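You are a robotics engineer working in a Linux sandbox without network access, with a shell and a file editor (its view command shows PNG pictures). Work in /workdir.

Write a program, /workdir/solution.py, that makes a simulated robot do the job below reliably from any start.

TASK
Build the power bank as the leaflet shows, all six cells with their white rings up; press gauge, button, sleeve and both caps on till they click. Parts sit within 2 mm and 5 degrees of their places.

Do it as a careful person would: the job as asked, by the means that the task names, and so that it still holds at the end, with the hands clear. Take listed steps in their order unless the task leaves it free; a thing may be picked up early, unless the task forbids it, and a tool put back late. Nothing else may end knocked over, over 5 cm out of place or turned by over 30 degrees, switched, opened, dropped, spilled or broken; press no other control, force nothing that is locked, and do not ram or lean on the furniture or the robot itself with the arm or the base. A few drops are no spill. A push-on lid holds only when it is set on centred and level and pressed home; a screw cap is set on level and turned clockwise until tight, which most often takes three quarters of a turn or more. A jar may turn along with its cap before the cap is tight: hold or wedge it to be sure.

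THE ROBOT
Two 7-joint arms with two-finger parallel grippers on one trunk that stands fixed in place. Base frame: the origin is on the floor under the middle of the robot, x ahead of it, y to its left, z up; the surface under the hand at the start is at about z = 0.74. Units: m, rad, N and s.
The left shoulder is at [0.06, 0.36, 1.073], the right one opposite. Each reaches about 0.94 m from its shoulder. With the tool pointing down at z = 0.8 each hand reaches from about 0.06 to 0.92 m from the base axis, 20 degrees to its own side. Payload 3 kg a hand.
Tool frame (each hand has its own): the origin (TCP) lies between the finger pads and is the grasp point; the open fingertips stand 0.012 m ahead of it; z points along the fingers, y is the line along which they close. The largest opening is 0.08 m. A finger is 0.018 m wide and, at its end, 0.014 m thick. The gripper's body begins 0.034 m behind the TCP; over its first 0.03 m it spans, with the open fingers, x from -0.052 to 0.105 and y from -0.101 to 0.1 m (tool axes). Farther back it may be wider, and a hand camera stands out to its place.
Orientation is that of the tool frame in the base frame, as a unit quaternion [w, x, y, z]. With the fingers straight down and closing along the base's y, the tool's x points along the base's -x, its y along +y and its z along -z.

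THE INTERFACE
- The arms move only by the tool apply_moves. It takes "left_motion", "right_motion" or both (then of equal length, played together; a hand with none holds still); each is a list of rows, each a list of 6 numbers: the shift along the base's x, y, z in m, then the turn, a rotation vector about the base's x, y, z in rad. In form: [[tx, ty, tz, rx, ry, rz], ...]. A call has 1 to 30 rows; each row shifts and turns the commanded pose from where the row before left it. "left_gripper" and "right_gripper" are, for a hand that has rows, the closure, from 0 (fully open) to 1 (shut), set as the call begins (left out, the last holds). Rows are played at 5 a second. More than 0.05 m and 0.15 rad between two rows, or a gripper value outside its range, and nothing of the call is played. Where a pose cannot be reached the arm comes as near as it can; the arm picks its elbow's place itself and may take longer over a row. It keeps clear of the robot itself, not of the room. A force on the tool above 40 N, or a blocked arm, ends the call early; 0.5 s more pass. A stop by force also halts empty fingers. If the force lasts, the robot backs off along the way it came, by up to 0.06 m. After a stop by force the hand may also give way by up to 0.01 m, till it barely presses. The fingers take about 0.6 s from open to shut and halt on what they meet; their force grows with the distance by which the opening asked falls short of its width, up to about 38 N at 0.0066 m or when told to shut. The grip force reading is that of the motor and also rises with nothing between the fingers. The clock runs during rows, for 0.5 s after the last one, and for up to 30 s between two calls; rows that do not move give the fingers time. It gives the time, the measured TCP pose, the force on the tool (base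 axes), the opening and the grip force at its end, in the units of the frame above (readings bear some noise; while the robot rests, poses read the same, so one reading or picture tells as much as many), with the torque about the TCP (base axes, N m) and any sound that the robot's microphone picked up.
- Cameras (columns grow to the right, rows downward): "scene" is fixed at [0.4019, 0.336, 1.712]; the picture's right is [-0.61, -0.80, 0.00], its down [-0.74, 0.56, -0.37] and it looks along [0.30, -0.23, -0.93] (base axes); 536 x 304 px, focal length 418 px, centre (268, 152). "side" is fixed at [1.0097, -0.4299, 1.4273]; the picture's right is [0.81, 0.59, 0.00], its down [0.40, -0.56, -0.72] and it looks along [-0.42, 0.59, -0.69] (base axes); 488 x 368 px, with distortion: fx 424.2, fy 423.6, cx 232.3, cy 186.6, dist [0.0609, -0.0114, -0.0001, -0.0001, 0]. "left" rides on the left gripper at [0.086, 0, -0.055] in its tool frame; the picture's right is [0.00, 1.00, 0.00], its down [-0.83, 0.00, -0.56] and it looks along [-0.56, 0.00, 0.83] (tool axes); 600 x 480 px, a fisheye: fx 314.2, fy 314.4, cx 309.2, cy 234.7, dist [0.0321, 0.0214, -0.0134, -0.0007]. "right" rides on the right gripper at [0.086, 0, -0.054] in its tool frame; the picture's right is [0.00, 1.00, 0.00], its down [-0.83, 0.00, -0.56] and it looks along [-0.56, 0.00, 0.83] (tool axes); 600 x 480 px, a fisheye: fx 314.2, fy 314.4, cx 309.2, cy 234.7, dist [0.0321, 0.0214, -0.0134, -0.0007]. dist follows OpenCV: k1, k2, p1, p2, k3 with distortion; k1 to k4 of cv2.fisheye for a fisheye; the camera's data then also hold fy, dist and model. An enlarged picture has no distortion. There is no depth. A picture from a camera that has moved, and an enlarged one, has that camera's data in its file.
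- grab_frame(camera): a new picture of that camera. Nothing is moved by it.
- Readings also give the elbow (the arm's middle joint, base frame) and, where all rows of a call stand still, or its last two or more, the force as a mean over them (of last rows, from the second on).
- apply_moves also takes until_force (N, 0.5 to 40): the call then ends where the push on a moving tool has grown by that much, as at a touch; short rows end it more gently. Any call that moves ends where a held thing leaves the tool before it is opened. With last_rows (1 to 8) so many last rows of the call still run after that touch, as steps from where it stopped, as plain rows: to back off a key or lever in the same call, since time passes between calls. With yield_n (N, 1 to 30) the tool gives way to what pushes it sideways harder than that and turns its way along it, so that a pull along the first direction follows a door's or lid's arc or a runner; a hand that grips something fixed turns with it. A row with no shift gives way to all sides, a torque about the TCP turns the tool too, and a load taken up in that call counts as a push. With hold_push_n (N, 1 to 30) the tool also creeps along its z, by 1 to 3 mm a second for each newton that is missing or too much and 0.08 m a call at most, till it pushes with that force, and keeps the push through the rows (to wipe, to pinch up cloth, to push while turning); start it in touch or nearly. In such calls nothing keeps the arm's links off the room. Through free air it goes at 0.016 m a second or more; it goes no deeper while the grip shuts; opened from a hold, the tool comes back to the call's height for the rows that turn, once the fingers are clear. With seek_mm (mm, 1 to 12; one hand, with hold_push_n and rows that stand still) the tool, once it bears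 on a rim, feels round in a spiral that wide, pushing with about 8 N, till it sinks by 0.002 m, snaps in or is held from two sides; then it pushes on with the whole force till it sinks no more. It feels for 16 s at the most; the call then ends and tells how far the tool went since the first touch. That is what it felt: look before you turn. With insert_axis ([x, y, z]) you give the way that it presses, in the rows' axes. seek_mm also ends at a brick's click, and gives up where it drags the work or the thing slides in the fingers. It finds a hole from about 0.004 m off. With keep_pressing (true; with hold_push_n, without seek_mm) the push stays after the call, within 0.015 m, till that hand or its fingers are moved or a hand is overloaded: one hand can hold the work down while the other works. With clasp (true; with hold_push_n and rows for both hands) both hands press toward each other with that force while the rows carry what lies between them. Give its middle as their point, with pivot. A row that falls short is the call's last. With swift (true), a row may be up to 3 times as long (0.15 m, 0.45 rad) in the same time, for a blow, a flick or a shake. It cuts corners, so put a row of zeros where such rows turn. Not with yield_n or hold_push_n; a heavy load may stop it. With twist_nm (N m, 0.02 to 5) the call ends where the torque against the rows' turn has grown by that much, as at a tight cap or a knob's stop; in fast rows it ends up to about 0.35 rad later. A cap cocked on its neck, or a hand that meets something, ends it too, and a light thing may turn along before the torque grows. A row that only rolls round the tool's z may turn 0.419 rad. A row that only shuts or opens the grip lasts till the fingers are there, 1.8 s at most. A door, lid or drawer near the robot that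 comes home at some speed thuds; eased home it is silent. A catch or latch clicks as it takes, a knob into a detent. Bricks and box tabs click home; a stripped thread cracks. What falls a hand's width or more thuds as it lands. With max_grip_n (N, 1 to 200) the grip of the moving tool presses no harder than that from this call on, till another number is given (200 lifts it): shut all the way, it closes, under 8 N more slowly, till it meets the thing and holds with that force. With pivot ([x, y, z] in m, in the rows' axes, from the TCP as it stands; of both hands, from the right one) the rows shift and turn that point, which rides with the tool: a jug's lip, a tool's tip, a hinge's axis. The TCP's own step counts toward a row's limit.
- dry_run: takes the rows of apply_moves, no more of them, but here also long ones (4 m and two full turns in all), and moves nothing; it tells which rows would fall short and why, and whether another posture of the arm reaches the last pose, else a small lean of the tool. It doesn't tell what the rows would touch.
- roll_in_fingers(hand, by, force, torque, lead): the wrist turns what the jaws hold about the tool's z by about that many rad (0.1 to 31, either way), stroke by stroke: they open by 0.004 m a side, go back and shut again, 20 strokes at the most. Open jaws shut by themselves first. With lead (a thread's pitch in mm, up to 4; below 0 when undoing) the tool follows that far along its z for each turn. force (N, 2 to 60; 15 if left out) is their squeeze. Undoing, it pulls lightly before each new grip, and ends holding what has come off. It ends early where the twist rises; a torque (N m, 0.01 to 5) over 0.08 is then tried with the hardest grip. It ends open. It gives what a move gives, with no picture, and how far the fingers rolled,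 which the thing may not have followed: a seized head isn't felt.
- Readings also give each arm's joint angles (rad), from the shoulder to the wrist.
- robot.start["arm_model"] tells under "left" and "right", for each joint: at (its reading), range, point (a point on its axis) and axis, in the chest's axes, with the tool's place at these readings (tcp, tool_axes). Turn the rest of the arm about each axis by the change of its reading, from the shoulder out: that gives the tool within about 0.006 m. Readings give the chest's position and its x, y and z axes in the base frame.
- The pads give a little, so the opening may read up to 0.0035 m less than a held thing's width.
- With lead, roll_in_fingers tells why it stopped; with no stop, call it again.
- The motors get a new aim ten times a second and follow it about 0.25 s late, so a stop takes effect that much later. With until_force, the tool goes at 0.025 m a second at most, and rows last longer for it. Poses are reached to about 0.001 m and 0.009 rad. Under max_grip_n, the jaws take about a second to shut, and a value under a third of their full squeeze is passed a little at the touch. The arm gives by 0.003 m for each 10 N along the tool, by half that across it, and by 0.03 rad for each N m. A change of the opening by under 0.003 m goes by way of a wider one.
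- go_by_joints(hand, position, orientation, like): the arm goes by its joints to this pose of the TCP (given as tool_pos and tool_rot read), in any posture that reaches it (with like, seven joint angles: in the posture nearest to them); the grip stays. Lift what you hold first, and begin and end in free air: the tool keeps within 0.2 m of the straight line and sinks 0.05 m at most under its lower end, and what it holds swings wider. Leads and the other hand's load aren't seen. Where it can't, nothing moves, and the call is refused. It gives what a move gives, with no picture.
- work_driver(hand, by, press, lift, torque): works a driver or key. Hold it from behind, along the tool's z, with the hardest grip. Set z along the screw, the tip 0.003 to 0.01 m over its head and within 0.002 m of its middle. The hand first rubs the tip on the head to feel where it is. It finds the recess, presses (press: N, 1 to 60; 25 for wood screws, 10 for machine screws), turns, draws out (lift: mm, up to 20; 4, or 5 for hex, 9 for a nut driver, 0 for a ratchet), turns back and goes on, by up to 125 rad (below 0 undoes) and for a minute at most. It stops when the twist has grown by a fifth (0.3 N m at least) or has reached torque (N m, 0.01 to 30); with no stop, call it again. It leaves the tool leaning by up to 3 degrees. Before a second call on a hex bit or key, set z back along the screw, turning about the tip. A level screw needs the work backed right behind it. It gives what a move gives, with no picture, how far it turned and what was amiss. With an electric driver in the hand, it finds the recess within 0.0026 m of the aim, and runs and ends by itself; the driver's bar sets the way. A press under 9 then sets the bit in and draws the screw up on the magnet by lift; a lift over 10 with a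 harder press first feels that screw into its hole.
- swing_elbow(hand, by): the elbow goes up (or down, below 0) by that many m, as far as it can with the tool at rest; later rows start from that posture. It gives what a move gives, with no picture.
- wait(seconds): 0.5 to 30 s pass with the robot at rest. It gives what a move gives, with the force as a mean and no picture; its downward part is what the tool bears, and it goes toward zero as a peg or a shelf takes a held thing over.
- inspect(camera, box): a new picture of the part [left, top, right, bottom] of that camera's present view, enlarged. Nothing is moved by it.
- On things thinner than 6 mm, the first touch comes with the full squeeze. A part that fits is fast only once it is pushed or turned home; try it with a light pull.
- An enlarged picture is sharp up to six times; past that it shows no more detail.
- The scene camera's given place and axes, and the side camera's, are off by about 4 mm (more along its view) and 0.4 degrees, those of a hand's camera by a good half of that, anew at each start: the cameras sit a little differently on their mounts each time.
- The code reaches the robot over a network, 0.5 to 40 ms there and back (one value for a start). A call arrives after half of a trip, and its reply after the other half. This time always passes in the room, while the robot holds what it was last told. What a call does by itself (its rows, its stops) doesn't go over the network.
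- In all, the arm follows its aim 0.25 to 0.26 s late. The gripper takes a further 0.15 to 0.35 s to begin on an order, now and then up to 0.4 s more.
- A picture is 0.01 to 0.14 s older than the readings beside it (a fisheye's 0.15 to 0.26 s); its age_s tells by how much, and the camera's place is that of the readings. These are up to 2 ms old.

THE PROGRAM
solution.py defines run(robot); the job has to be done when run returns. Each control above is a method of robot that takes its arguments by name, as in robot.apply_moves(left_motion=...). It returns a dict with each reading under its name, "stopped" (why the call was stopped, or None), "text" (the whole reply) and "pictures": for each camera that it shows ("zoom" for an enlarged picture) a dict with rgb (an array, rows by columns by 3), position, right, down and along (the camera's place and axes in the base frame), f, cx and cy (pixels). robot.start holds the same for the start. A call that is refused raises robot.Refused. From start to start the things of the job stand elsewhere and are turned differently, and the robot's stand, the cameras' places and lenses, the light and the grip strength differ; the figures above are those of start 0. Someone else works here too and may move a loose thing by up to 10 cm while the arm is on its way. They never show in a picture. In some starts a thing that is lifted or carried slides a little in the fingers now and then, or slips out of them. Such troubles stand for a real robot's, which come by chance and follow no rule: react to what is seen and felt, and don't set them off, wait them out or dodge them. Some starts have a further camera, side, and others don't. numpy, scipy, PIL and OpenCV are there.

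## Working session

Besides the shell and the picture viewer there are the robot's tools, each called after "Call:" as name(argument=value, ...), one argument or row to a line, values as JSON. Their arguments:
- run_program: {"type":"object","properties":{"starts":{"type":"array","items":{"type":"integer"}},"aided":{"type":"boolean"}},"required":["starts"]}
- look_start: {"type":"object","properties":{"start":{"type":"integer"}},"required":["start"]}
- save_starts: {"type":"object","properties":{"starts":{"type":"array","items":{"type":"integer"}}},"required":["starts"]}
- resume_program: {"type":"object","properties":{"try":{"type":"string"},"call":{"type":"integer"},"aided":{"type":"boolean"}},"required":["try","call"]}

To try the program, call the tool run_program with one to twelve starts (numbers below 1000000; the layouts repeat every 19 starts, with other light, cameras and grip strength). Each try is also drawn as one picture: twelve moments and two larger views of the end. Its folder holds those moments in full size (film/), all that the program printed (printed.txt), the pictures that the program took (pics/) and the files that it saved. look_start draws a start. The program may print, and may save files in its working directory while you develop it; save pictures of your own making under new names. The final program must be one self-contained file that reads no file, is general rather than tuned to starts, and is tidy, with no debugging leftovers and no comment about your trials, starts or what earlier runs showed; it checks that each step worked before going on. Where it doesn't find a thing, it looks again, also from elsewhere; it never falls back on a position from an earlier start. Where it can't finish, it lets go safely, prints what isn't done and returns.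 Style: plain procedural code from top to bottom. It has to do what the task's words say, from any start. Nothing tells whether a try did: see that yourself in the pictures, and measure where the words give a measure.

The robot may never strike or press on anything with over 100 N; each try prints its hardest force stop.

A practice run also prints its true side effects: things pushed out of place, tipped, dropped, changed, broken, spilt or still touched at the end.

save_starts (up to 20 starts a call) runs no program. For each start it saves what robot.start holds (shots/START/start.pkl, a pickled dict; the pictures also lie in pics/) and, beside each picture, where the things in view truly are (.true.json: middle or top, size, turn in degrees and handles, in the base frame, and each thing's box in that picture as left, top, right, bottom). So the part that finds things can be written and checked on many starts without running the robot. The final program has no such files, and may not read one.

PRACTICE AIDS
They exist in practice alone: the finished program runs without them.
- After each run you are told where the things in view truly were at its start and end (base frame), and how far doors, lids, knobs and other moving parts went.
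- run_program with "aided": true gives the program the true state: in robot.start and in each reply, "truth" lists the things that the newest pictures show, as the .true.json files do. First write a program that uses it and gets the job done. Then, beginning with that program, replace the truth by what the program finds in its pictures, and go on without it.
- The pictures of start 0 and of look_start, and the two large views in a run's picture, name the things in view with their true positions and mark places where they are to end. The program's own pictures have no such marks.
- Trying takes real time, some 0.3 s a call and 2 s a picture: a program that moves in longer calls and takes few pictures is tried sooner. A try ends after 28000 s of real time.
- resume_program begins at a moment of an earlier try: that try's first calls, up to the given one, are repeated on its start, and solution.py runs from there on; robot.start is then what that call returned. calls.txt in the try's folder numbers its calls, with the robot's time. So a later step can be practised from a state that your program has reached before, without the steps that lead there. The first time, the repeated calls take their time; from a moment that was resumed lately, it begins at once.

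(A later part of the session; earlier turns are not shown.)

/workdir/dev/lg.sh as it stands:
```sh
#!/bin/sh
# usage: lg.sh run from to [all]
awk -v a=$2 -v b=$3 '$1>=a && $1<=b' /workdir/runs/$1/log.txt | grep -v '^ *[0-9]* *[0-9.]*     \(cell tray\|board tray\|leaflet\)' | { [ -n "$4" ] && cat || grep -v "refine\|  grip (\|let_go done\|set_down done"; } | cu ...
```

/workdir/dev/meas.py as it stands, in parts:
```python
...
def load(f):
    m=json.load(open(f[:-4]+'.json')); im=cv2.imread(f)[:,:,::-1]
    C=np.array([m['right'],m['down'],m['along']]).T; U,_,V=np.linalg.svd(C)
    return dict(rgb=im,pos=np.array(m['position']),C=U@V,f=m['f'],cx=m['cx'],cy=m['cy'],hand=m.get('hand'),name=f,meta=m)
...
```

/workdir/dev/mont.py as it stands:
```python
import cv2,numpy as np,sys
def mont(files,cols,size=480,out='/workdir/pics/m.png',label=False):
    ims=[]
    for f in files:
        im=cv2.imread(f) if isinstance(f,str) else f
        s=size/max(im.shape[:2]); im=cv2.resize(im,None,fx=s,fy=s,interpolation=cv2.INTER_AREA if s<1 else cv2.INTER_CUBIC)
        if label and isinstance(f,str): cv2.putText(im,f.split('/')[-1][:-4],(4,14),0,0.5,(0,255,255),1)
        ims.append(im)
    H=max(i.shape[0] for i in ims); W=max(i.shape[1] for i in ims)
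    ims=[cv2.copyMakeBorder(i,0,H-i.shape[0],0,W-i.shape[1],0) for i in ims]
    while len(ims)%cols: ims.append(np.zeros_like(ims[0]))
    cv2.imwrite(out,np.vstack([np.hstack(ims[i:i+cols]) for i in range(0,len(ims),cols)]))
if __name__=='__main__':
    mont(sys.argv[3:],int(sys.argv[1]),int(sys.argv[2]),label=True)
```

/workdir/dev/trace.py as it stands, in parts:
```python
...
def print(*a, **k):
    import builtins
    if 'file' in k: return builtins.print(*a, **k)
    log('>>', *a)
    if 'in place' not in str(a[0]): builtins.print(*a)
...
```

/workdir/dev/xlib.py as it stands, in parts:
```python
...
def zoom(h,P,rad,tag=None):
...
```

View /workdir/pics/m.png

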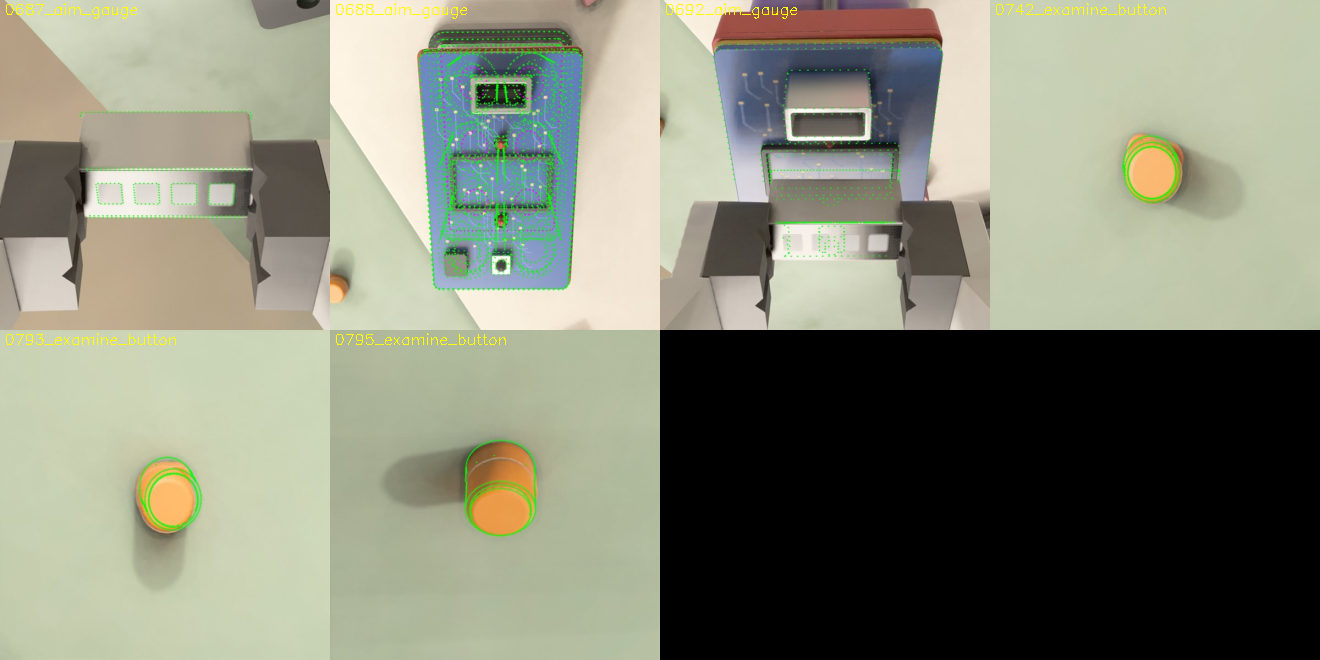

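```bash
cd /workdir && python3 - <<'EOF'
import glob,cv2,json,os,re
import numpy as np
fs=[]
for s in (76,77,79,80,81):
    for f in sorted(glob.glob(f'runs/031_start{s}/v/*examine_button*'))[:2]+sorted(glob.glob(f'runs/031_start{s}/v/*take_button*'))[:1]:
        n=int(os.path.basename(f)[:4]); g=glob.glob(f'runs/031_start{s}/pics/{n:03d}_zoom.png')+glob.glob(f'runs/031_start{s}/pics/*{n}_zoom.png')
        if g: fs.append((s,n,g[0]))
print(len(fs), os.listdir('runs/031_start76/pics')[:4])
tiles=[]
for s,n,f in fs[:12]:
    im=cv2.imread(f); hsv=cv2.cvtColor(im,cv2.COLOR_BGR2HSV); m=(hsv[...,1]>110)&(hsv[...,0]>5)&(hsv[...,0]<25)
    ys,xs=np.nonzero(m); cy,cx=int(np.median(ys)),int(np.median(xs)); r=int(np.sqrt(m.sum())*0.95)
    t=cv2.getRectSubPix(im,(2*r,2*r),(cx,cy)); t=cv2.resize(t,(320,320),interpolation=cv2.INTER_CUBIC); cv2.putText(t,f'{s}/{n}',(3,14),0,0.5,(0,0,0)); tiles.append(t)
while len(tiles)%4: tiles.append(0*tiles[0])
cv2.imwrite('pics/m.png',np.vstack([np.hstack(tiles[i:i+4]) for i in range(0,len(tiles),4)]))
EOF
```

```text
3 ['106_zoom.png', '1073_zoom.json', '408_zoom.png', '786_zoom.png']
```

View /workdir/pics/m.png

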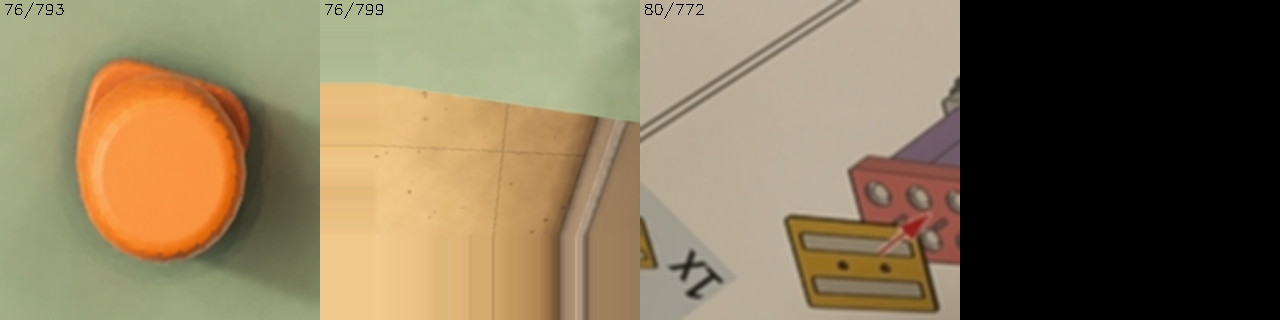

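```bash
cd /workdir && cat > dev/b1.py <<'EOF'
import glob,cv2,json,os,re,sys
import numpy as np
tiles=[]
for run in sys.argv[1:]:
    k=0
    for f in sorted(glob.glob(f'runs/{run}/pics/*_zoom.png'),key=lambda f:int(os.path.basename(f).split('_')[0])):
        j=json.load(open(f[:-3]+'json'))
        if j['f']<1500: continue
        im=cv2.imread(f); hsv=cv2.cvtColor(im,cv2.COLOR_BGR2HSV); m=((hsv[...,1]>150)&(hsv[...,0]>6)&(hsv[...,0]<19)).astype(np.uint8)
        n,lab,st,c=cv2.connectedComponentsWithStats(m)
        if n<2: continue
        b=1+st[1:,4].argmax()
        if not 8000<st[b,4]<90000 or st[b,4]<0.5*st[b,2]*st[b,3]: continue
        r=int(max(st[b,2:4])*0.62); t=cv2.getRectSubPix(im,(2*r,2*r),(float(st[b,0]+st[b,2]/2),float(st[b,1]+st[b,3]/2))); t=cv2.resize(t,(220,220),interpolation=cv2.INTER_AREA)
        cv2.putText(t,run[-2:]+'/'+os.path.basename(f)[:-9],(3,14),0,0.5,(0,0,0)); tiles.append(t); k+=1
        if k==6: break
while len(tiles)%6: tiles.append(0*tiles[0])
cv2.imwrite('pics/m.png',np.vstack([np.hstack(tiles[i:i+6]) for i in range(0,len(tiles),6)]))
EOF
python3 dev/b1.py 031_start76 031_start77 031_start80 031_start81
```

```text
(no output)
```

View /workdir/pics/m.png

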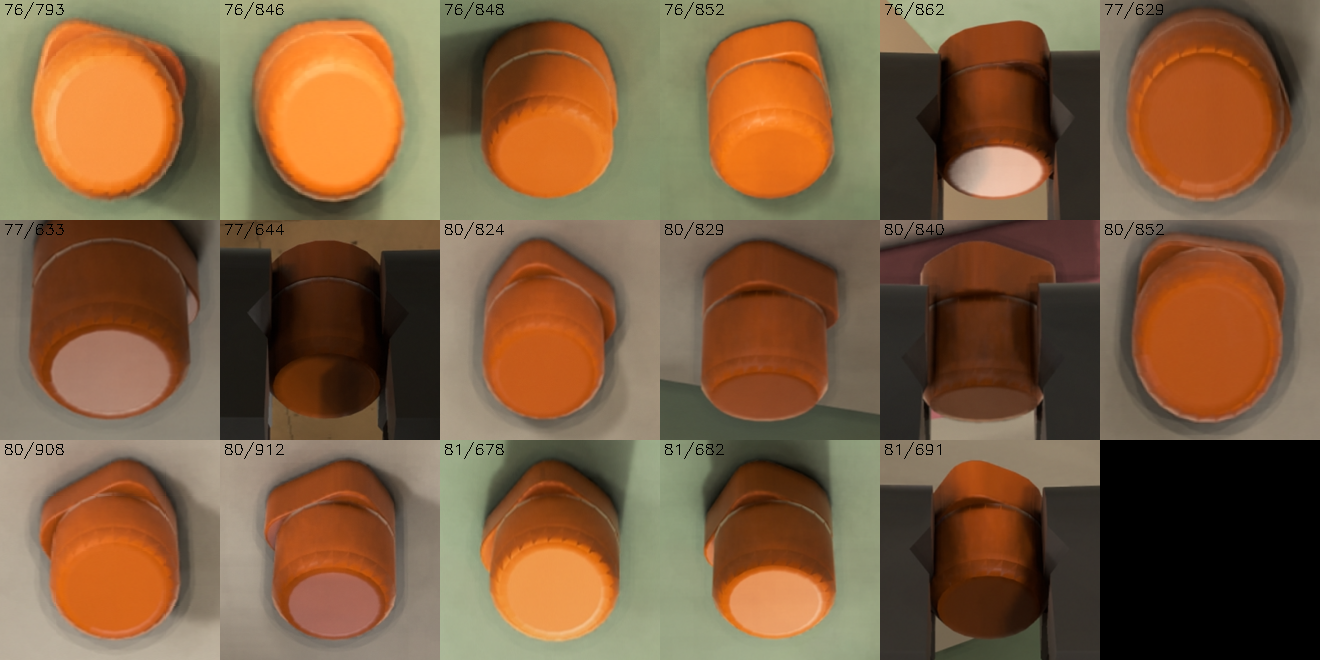

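```bash
cd /workdir && ls pics | head -60 | tr '\n' ' '; ls runs | head -12 | tr '\n' ' '; ls runs/001*/pics | head -30 | tr '\n' ' '; python3 - <<'EOF'
import json,glob
f=sorted(glob.glob('/workdir/shots/0/pics/*.true.json'))[0]
for t in json.load(open(f)) if isinstance(json.load(open(f)),list) else json.load(open(f)).get('things',[]):
    if 'button' in t['name'] or 'gauge' in t['name'] or 'blue' in t['name']: print(t)
EOF
```

```text
m.png m1.png 002_start2 003_start2 004_start2 004_start21 005_start2 006_start2 007_start0 007_start1 007_start13 007_start2 007_start3 007_start4 {'name': 'blue power board', 'centre': [0.587, -0.125, 0.751], 'size': [0.043, 0.064, 0.013], 'yaw': 158.0, 'tilt': 0, 'foot_top_z': [0.745, 0.758], 'box': [3, 213, 37, 249]}
{'name': 'charge gauge', 'centre': [0.742, -0.187, 0.745], 'size': [0.026, 0.012, 0.01], 'yaw': -71.0, 'tilt': 0, 'foot_top_z': [0.74, 0.75], 'box': [32, 295, 45, 307]}
{'name': 'orange button', 'centre': [0.687, -0.184, 0.745], 'size': [0.01, 0.01, 0.011], 'yaw': 44.0, 'tilt': 0, 'foot_top_z': [0.74, 0.751], 'box': [21, 274, 29, 283]}ls: cannot access 'runs/001*/pics': No such file or directory
```

```bash
cd /workdir && ls runs/002_start2 runs/002_start2/pics | head -70 | tr '\n' ' '; echo; head -30 dev/x1.py | cut -c1-160; ls /tmp/*.png 2>/dev/null | head
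```

```text
runs/002_start2: calls.txt film film.png pics printed.txt solution.py  runs/002_start2/pics: 000_left.json 000_left.png 000_right.json 000_right.png 000_scene.json 000_scene.png 000_side.json 000_side.png 001_zoom.json 001_zoom.png 002_zoom.json 002_zoom.png 003_zoom.json 003_zoom.png 004_zoom.json 004_zoom.png 005_zoom.json 005_zoom.png 006_zoom.json 006_zoom.png 007_zoom.json 007_zoom.png 

LOG=[]
def log(*a):
    with open('log.txt','a') as f: print(*a,file=f)
def save(tag,view,things=(),others=()):
    n=len(LOG); LOG.append(tag)
    cv2.imwrite('%02d_%s.png'%(n,tag),draw(view,things,others)[:,:,::1])
    pickle.dump(dict(view={k:v for k,v in view.items() if k!='pyramid'},mount=STATE['mount'],given=STATE['given_mount'],poses=[(t['name'],t['pose']) for t in th
def snap(h,th,grow=6*MM):
    c=corners(th); return shoot(h,c+grow*unit(c-middle(th)))
def above(h,th,T,d=0.17,off=0.22):
    R=T[:3,:3]; return pose(middle(th)+d*R@[np.sin(off),0,-np.cos(off)]-R@STATE['mount'][h][:3,3],R)
def state(h,tag=''):
    r=STATE['reply']; log(tag,desc(tool(h)@pose((0,0,0),DOWN)),'F',reading(h,'contact_force'),'T',reading(h,'torque'),'gap',r[h+'_finger_gap'],r[h+'_finger_forc
def settle(h,goal,tol=(.25,.25,.3),ytol=0.006,n=16):
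    for k in range(n):
        now=tool(h); e=goal[:3,3]-now[:3,3]; w=rotvec(goal[:3,:3]@now[:3,:3].T)
        if (np.abs(e)<np.array(tol)*MM).all() and abs(w[2])<ytol: break
        send(h,[np.r_[e,w]*0.6,STILL])
    log('settle',k,e*1e3,w*1e3)
def grip_pose(x,y,tip,yaw):
    return pose([x*MM,y*MM,(tip+12)*MM],yawed(yaw)@DOWN)
def nearest_yaw(P,G,sym,want):
    c=[P@pose((0,0,0),yawed(k*2*np.pi/sym))@G for k in range(sym)]
    return min(c,key=lambda T:abs(wrapped(yaw_of(T@pose((0,0,0),DOWN))-want)))
def two_views(h,th,T,hover,others=(),held=None,g=None,d=0.17,opening=None,rad=(5,3,1.5,.7),slack=[3*MM,3*MM,.05*MM,.002,.002,.05]):
    A=above(h,th,T,d); move(h,[shifted(tool(h),[0,0,max(0,A[2,3]-tool(h)[2,3])]),A],rest=2,opening=opening); va=snap(h,th,8*MM)
    sa=refine(th,[va],rad,others,slack=slack,tries=100); Pa=th['pose']
    return va,sa
def pick(h,th,G,width,want=-0.3,sym=2,force=None,others=(),lift=.11,hover=.012,d=.19):
/tmp/h11.png
/tmp/h12.png
/tmp/h15.png
/tmp/h16.png
/tmp/h6.png
/tmp/h7.png
/tmp/i0.png
/tmp/i1.png
/tmp/i2.png
/tmp/i3.png
```

```bash
cd /workdir && python3 dev/mont.py 4 320 runs/002_start2/pics/00[1-7]_zoom.png; python3 -c "
import cv2,glob
for f in sorted(glob.glob('runs/002_start2/pics/*zoom.png')): print(f,cv2.imread(f).shape)"
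```

```text
runs/002_start2/pics/001_zoom.png (304, 536, 3)
runs/002_start2/pics/002_zoom.png (304, 536, 3)
runs/002_start2/pics/003_zoom.png (304, 536, 3)
runs/002_start2/pics/004_zoom.png (304, 536, 3)
runs/002_start2/pics/005_zoom.png (304, 536, 3)
runs/002_start2/pics/006_zoom.png (600, 600, 3)
runs/002_start2/pics/007_zoom.png (600, 600, 3)
```

View /workdir/pics/m.png

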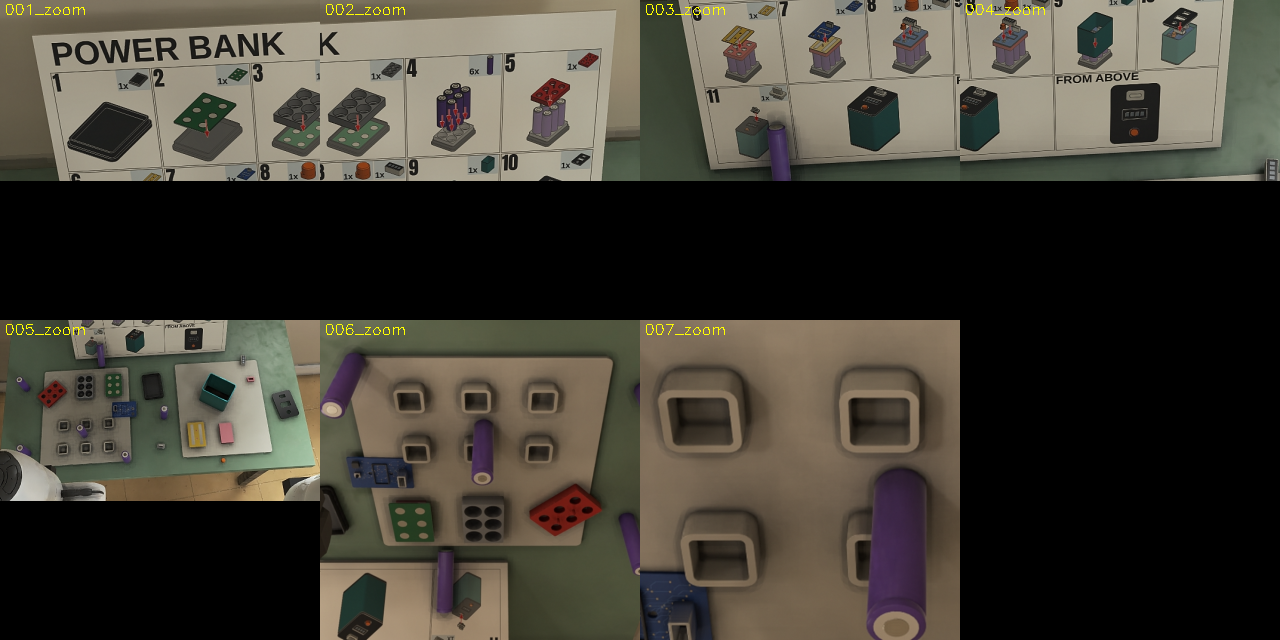

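```bash
cd /workdir && python3 - <<'EOF'
import glob,cv2,json,os
import numpy as np
tiles=[]
for f in sorted(glob.glob('runs/031_start*/pics/*_zoom.png')):
    if int(os.path.basename(f).split('_')[0])>48: continue
    j=json.load(open(f[:-3]+'json')); im=cv2.imread(f); hsv=cv2.cvtColor(im,cv2.COLOR_BGR2HSV); m=((hsv[...,1]>150)&(hsv[...,0]>6)&(hsv[...,0]<16)).astype(np.uint8)
    n,lab,st,c=cv2.connectedComponentsWithStats(m)
    for b in range(1,n):
        if not 250<st[b,4]<6000 or st[b,4]<0.5*st[b,2]*st[b,3]: continue
        ray=np.array(j['along'])+np.array(j['right'])*(c[b,0]-j['cx'])/j['f']+np.array(j['down'])*(c[b,1]-j['cy'])/j['f']
        p=np.array(j['position'])+ray*(j['position'][2]-0.76)/max(-ray[2],.05)
        if p[0]>0.95 and 0<p[1]<0.6:
            r=int(max(st[b,2:4])*0.9); tiles.append((st[b,4],cv2.resize(cv2.getRectSubPix(im,(2*r,2*r),tuple(map(float,c[b]))),(240,240),interpolation=cv2.INTER_CUBIC)))
tiles=[t for _,t in sorted(tiles,key=lambda t:-t[0])][:5]; print(len(tiles))
if tiles: cv2.imwrite('pics/m.png',np.hstack(tiles))
EOF
```

```text
0
```

View /workdir/pics/m.png

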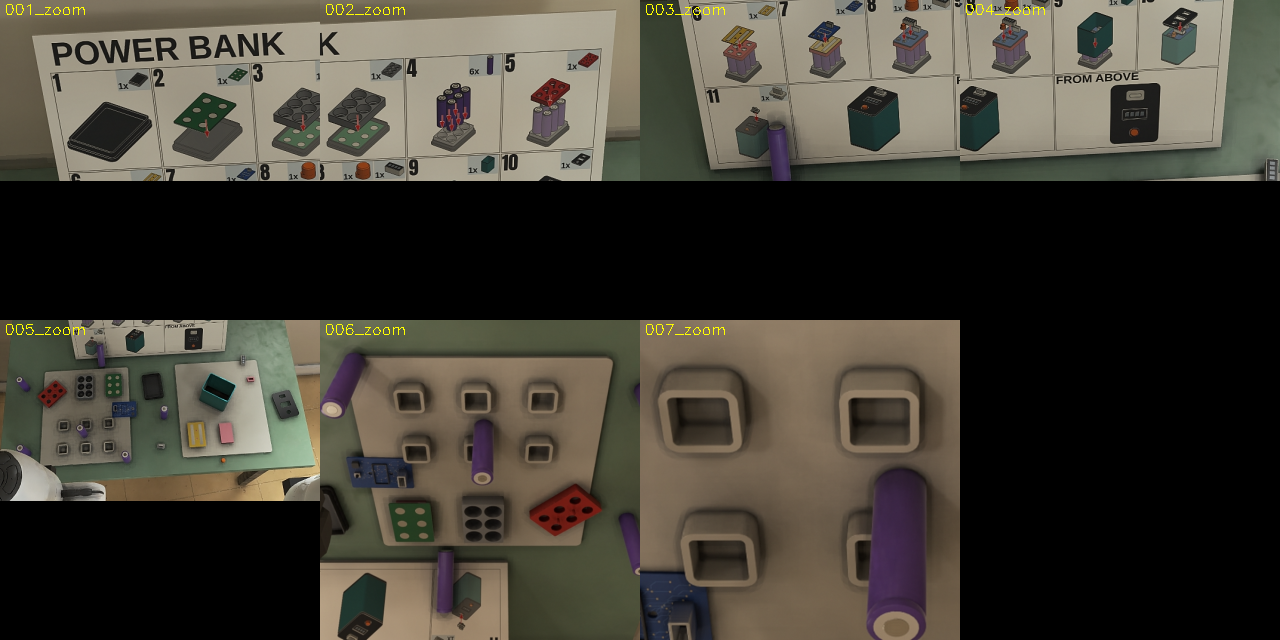

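```bash
cd /workdir && sed -n 16,47p src/p4_fit.py; sed -n 121,211p src/p4_fit.py; grep -h "refine gauge" runs/031*/log.txt | grep -v "NEAR\|LEVEL\|STEADY\|LOOSE\|ASKEW" | awk '{print $1,$6,$7,$8,$NF}' | tr '\n' '|'
```

```text
HUES = {"table": (166, 40, 0.06), "green": (178, 16, 0.24), "purple": (-70, 24, 0.11), "red": (33, 14, 0.38),
        "yellow": (82, 12, 0.36), "blue": (-112, 17, 0.27), "orange": (62, 13, 0.33), "teal": (-150, 18, 0.22),
        "pink": (10, 15, 0.14)}
CHROMA = np.array([[1, -1, 0] / np.sqrt(2), [1, 1, -2] / np.sqrt(6)], np.float32).T


def colour_table():
    """How much each colour looks like each of COLOURS, by its two chroma values and its brightness."""
    a, b, light = grid(np.arange(-96, 97) / 64, np.arange(-96, 97) / 64, np.arange(-12, 4) / 4).T
    hue, depth = np.arctan2(b, a), np.hypot(a, b)
    plain = 1 / (1 + (depth / 0.14) ** 4)
    looks = {"air": np.ones(len(a)), "black": plain * np.clip(-light / 0.9, 0.3, 1), "metal": 0.5 + plain / 2,
             "grey": plain * np.clip(-light / 0.3, 0.4, 1), "white": np.clip(1.7 + light, 0, 1) / (1 + (depth / 0.08) ** 4)}
    for name, (centre, width, least) in HUES.items():
        looks[name] = np.exp(-(wrapped(hue - np.radians(centre)) / np.radians(width)) ** 4) * depth ** 4 / (depth ** 4 + least ** 4)
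    looks["table"] = looks["table"] * (1 - looks["green"]) * np.clip(2.2 + light, 0, 1)
    return (255 * np.array([looks[name] for name in COLOURS])).astype(np.uint8)


LOOKS = colour_table()


def colour_codes(view, colours):
    """The columns of LOOKS for colours of this view."""
    if "light" not in view:
        view["light"] = np.log(np.quantile(view["rgb"][::8, ::8, 1], 0.9) + 10)
    logs = np.log(colours) - STATE["white"].get(view["hand"], 0)
    chroma = np.clip(logs @ CHROMA * 64 + 96.5, 0, 192).astype(int)
    return (chroma[..., 0] * 193 + chroma[..., 1]) * 16 + np.clip((logs.mean(-1) - view["light"]) * 4 + 12.5, 0, 15).astype(int)


def edge_marks_from(thing, eye):
    """The thing's edge points as seen from there, with their directions and the ways into the air, in its own frame."""
    posts = thing["shape"]["posts"]
    to_eye = into(thing["pose"], eye)[:2] - posts[:, :2]
    graze = np.arccos(np.minimum(posts[:, 3] / norm(to_eye), 1))
    angles = np.arctan2(to_eye[:, 1], to_eye[:, 0]) + posts[:, 6] * graze
    ways = np.c_[np.cos(angles), np.sin(angles), np.zeros(len(posts))]
    upright = np.stack([posts[:, :3] + posts[:, 3:4] * ways, np.tile(UP, (len(posts), 1)), ways], 1)
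    return np.vstack([thing["shape"]["rims"], upright[(ways[:, :2] * posts[:, 4:6] >= 0).all(1) & (graze > 0.3)]])


def edge_marks(thing, view, others=(), every=1):
    """The visible edge points of a thing and their directions, in its own frame."""
    if thing["name"] == "fingers":
        return finger_marks(view)
    marks = edge_marks_from(thing, camera_of(view)[:3, 3])[::every]
    lifted = out_of(thing["pose"], marks[:, 0] + 2.5 * thing["shape"]["pitch"] * marks[:, 2])
    return marks[in_sight(view, lifted, [thing] + without(others, thing)), :2]


def edge_lines(frame, marks, view):
    """For edge marks: their places in the camera's frame, their pixels and the normals of their edges there."""
    relative = inverse(camera_of(view)) @ frame
    local, along = out_of(relative, marks[:, 0]), marks[:, 1] @ relative[:3, :3].T
    flat = local[:, :2] / local[:, 2:]
    runs = unit(along[:, :2] - flat * along[:, 2:])
    return local, view["centre"] + view["f"] * flat, np.c_[-runs[:, 1], runs[:, 0]]


def edge_sides(thing, marks, view):
    """The colours that should show on the two sides of each marked edge; 0 where the thing itself doesn't show."""
    if thing["name"] == "fingers":
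        return np.zeros((2, len(marks)), int)
    local, _, normals = edge_lines(thing["pose"], marks, view)
    step = np.c_[normals, np.zeros(len(marks))] * np.maximum(0.4 * MM, 1.5 * local[:, 2:] / view["f"])
    camera = camera_of(view)
    return np.array([first_met(thing, camera[:3, 3], out_of(camera, local + side * step), 3) for side in (-1, 1)])


def side_match(codes, sides):
    """How well the colours on both sides of each place of a profile fit those that should show there."""
    match = 1.0
    for way, own, beyond in ((-1, *sides), (1, *sides[::-1])):
        foreign = (own == 0) & (beyond >= COLOURS.index("green"))
        looks = np.where(foreign[:, None], 255 - LOOKS[beyond[:, None], codes], LOOKS[own[:, None], codes]) / 255
        near, far = [looks[:, np.clip(np.arange(2, len(EDGE_BINS) - 2) + way * bins, 0, len(EDGE_BINS) - 1)] for bins in (2, 4)]
        match = match * (0.3 + 0.7 * np.maximum(near, 0.8 * far))
    return match


def edge_peaks(thing, marks, sides, view, step, centre):
    """Looks across each marked edge in steps of that length for the picture's edges.

    Gives their strengths, their places in steps, and how many steps each mark moves with a shift
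    of the thing and with a turn about that centre.
    """
    local, pixels, normals = edge_lines(thing["pose"], marks, view)
    stride = np.maximum(step * view["f"] / local[:, 2], 0.6)
    level = int(np.clip(np.log2(np.median(stride) / 0.8), 0, 4))
    profile = sample(view, pixels[:, None] + EDGE_BINS[:, None] * (normals * stride[:, None])[:, None], level)
    slope = norm((profile[:, 2:] - profile[:, :-2]) / profile.mean(1, keepdims=True) @ EDGE_MIX)
    before, at, after = slope[:, :-2], slope[:, 1:-1], slope[:, 2:]
    contrast = norm(np.log(profile[:, 3:-1] / profile[:, 1:-3]) @ EDGE_MIX)
    strengths = ((at > before) & (at >= after)) * np.clip(np.sqrt(contrast) / 0.35 - 0.4, 0, 1.6)
    strengths *= side_match(colour_codes(view, profile), sides)
    places = EDGE_BINS[2:-2] + np.clip(0.5 * (before - after) / np.minimum(before - 2 * at + after, -1e-6), -0.5, 0.5)
    camera = camera_of(view)
    gradient = np.c_[normals, -np.sum(normals * local[:, :2], 1) / local[:, 2]] @ camera[:3, :3].T
    rates = np.c_[gradient, np.cross(out_of(camera, local) - centre, gradient)]
    return strengths, places, norm(marks[:, 1:2]), rates * (view["f"] / local[:, 2] / stride)[:, None]


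def best_change(strengths, places, trust, rates, prior, expected, tries):
    """The change of pose that lays the marks on the strongest edges, sought from several beginnings."""
    support, pull = strengths @ EDGE_KERNEL, (strengths * places) @ EDGE_KERNEL
    share, firsts = trust[:, 0] * min(1, 150 / trust.sum()), np.arange(len(rates)) * 81
    weight = share[:, None] / (support + 0.5)
    support, weight, pull = [each.astype(np.float32).ravel() for each in (support, weight * support, weight * pull)]
    spread = np.linalg.cholesky(np.linalg.inv(rates.T @ rates / len(rates) + 4 * prior))
    changes = RANDOM.normal(size=(tries, 6)) * np.linspace(0, 1.6, tries)[:, None] @ spread.T
    products = (rates[:, :, None] * rates[:, None]).reshape(-1, 36)
    for _ in range(7):
        bins = np.clip(changes @ (4 * rates.T) + 40.5, 0, 80).astype(int) + firsts
        certainty = (weight.take(bins) @ products).reshape(-1, 6, 6)
        changes = np.linalg.solve(certainty + prior, (pull.take(bins) @ rates + prior @ expected)[..., None])[..., 0]
    found = support.take(bins)
    strain = np.sum((changes - expected) @ prior * (changes - expected), 1) / 2
    best = np.argmax(found @ share - strain)
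    return changes[best], float(np.minimum(found[best], 1) @ share / share.sum())


665 s=0.78 n=242 (596.66 0.18|665 SLID s=0.79 n=242 0.20|687 s=0.24 n=275 (716.62 0.45|687 SLID s=0.29 n=275 1.66|692 s=0.25 n=275 (674.24 0.37|692 SLID s=0.90 n=284 37.23|698 s=0.90 n=289 (595.19 37.56|698 SLID s=0.91 n=289 37.65|725 s=0.25 n=277 (717.78 0.27|725 SLID s=0.27 n=278 1.88|730 s=0.28 n=277 (672.86 0.39|730 SLID s=0.32 n=278 0.85|542 s=0.64 n=226 (621.12 0.30|542 SLID s=0.69 n=234 0.42|564 s=0.66 n=272 (731.54 0.14|564 SLID s=0.65 n=273 0.15|569 s=0.69 n=273 (729.19 0.73|569 SLID s=0.67 n=275 2.43|536 s=0.52 n=272 (774.50 0.47|536 SLID s=0.61 n=272 2.16|541 s=0.55 n=272 (733.26 0.57|541 SLID s=0.57 n=272 0.99|752 s=0.62 n=271 (826.30 0.29|752 SLID s=0.61 n=271 0.38|757 s=0.61 n=271 (778.42 0.07|757 SLID s=0.61 n=271 0.17|586 s=0.39 n=228 (623.17 0.28|586 SLID s=0.39 n=236 0.18|611 s=0.66 n=271 (645.31 0.08|611 SLID s=0.67 n=271 0.13|616 s=0.68 n=271 (619.50 0.36|616 SLID s=0.68 n=271 0.59|
```

```bash
cd /workdir && ls runs/031_start76/v | awk -F_ '($1>=693 && $1<=731)' | tr '\n' ' '; W=130 dev/lg.sh 031_start76 693 725 | head; python3 - <<'EOF'
import cv2,glob,numpy as np
fs=sorted(glob.glob('/workdir/runs/031_start76/v/0687*')+glob.glob('/workdir/runs/031_start76/v/0698*')+glob.glob('/workdir/runs/031_start76/v/0665*'))
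cv2.imwrite('/workdir/pics/m.png',np.hstack([cv2.resize(cv2.imread(f)[150:450,100:500],(480,360)) for f in fs]))
EOF
```

```text
0698_examine_gauge.jpg 0711_examine_gauge.jpg 0715_take_gauge.jpg 0725_aim_gauge.jpg 0726_aim_gauge.jpg 0730_aim_gauge.jpg  703 1005.9   free_hand done 
 706 1013.0 clear_hands done 
 706 1013.0 ==== STEP 12 gauge real 2061
 706 1013.0 PLAN gauge : gauge right seat cost 0.5 from (597.54 120.32 740.00) yaw -60.00 tilt 0.00 to (673.55 -88.92 820.97) yaw 
 711 1019.1   choose gauge (597.72 121.60 739.79) yaw -59.70 tilt 0.38
 711 1019.1 EXAMINE gauge (597.72 121.60 739.79) yaw -59.70 tilt 0.38 err [ 0.7  0.6 -0.2] yaw 0.3 T0 flat  0.3s
 711 1019.1 PLAN gauge : gauge right seat cost 0.5 from (597.72 121.60 739.79) yaw -59.70 tilt 0.38 to (673.55 -88.92 820.97) yaw 
 722 1030.9 TAKE gauge (597.95 121.59 752.34) yaw -59.51 tilt 0.06 err [ 1.   0.6 -0.7] yaw 0.5 T0 flat  0.4s
```

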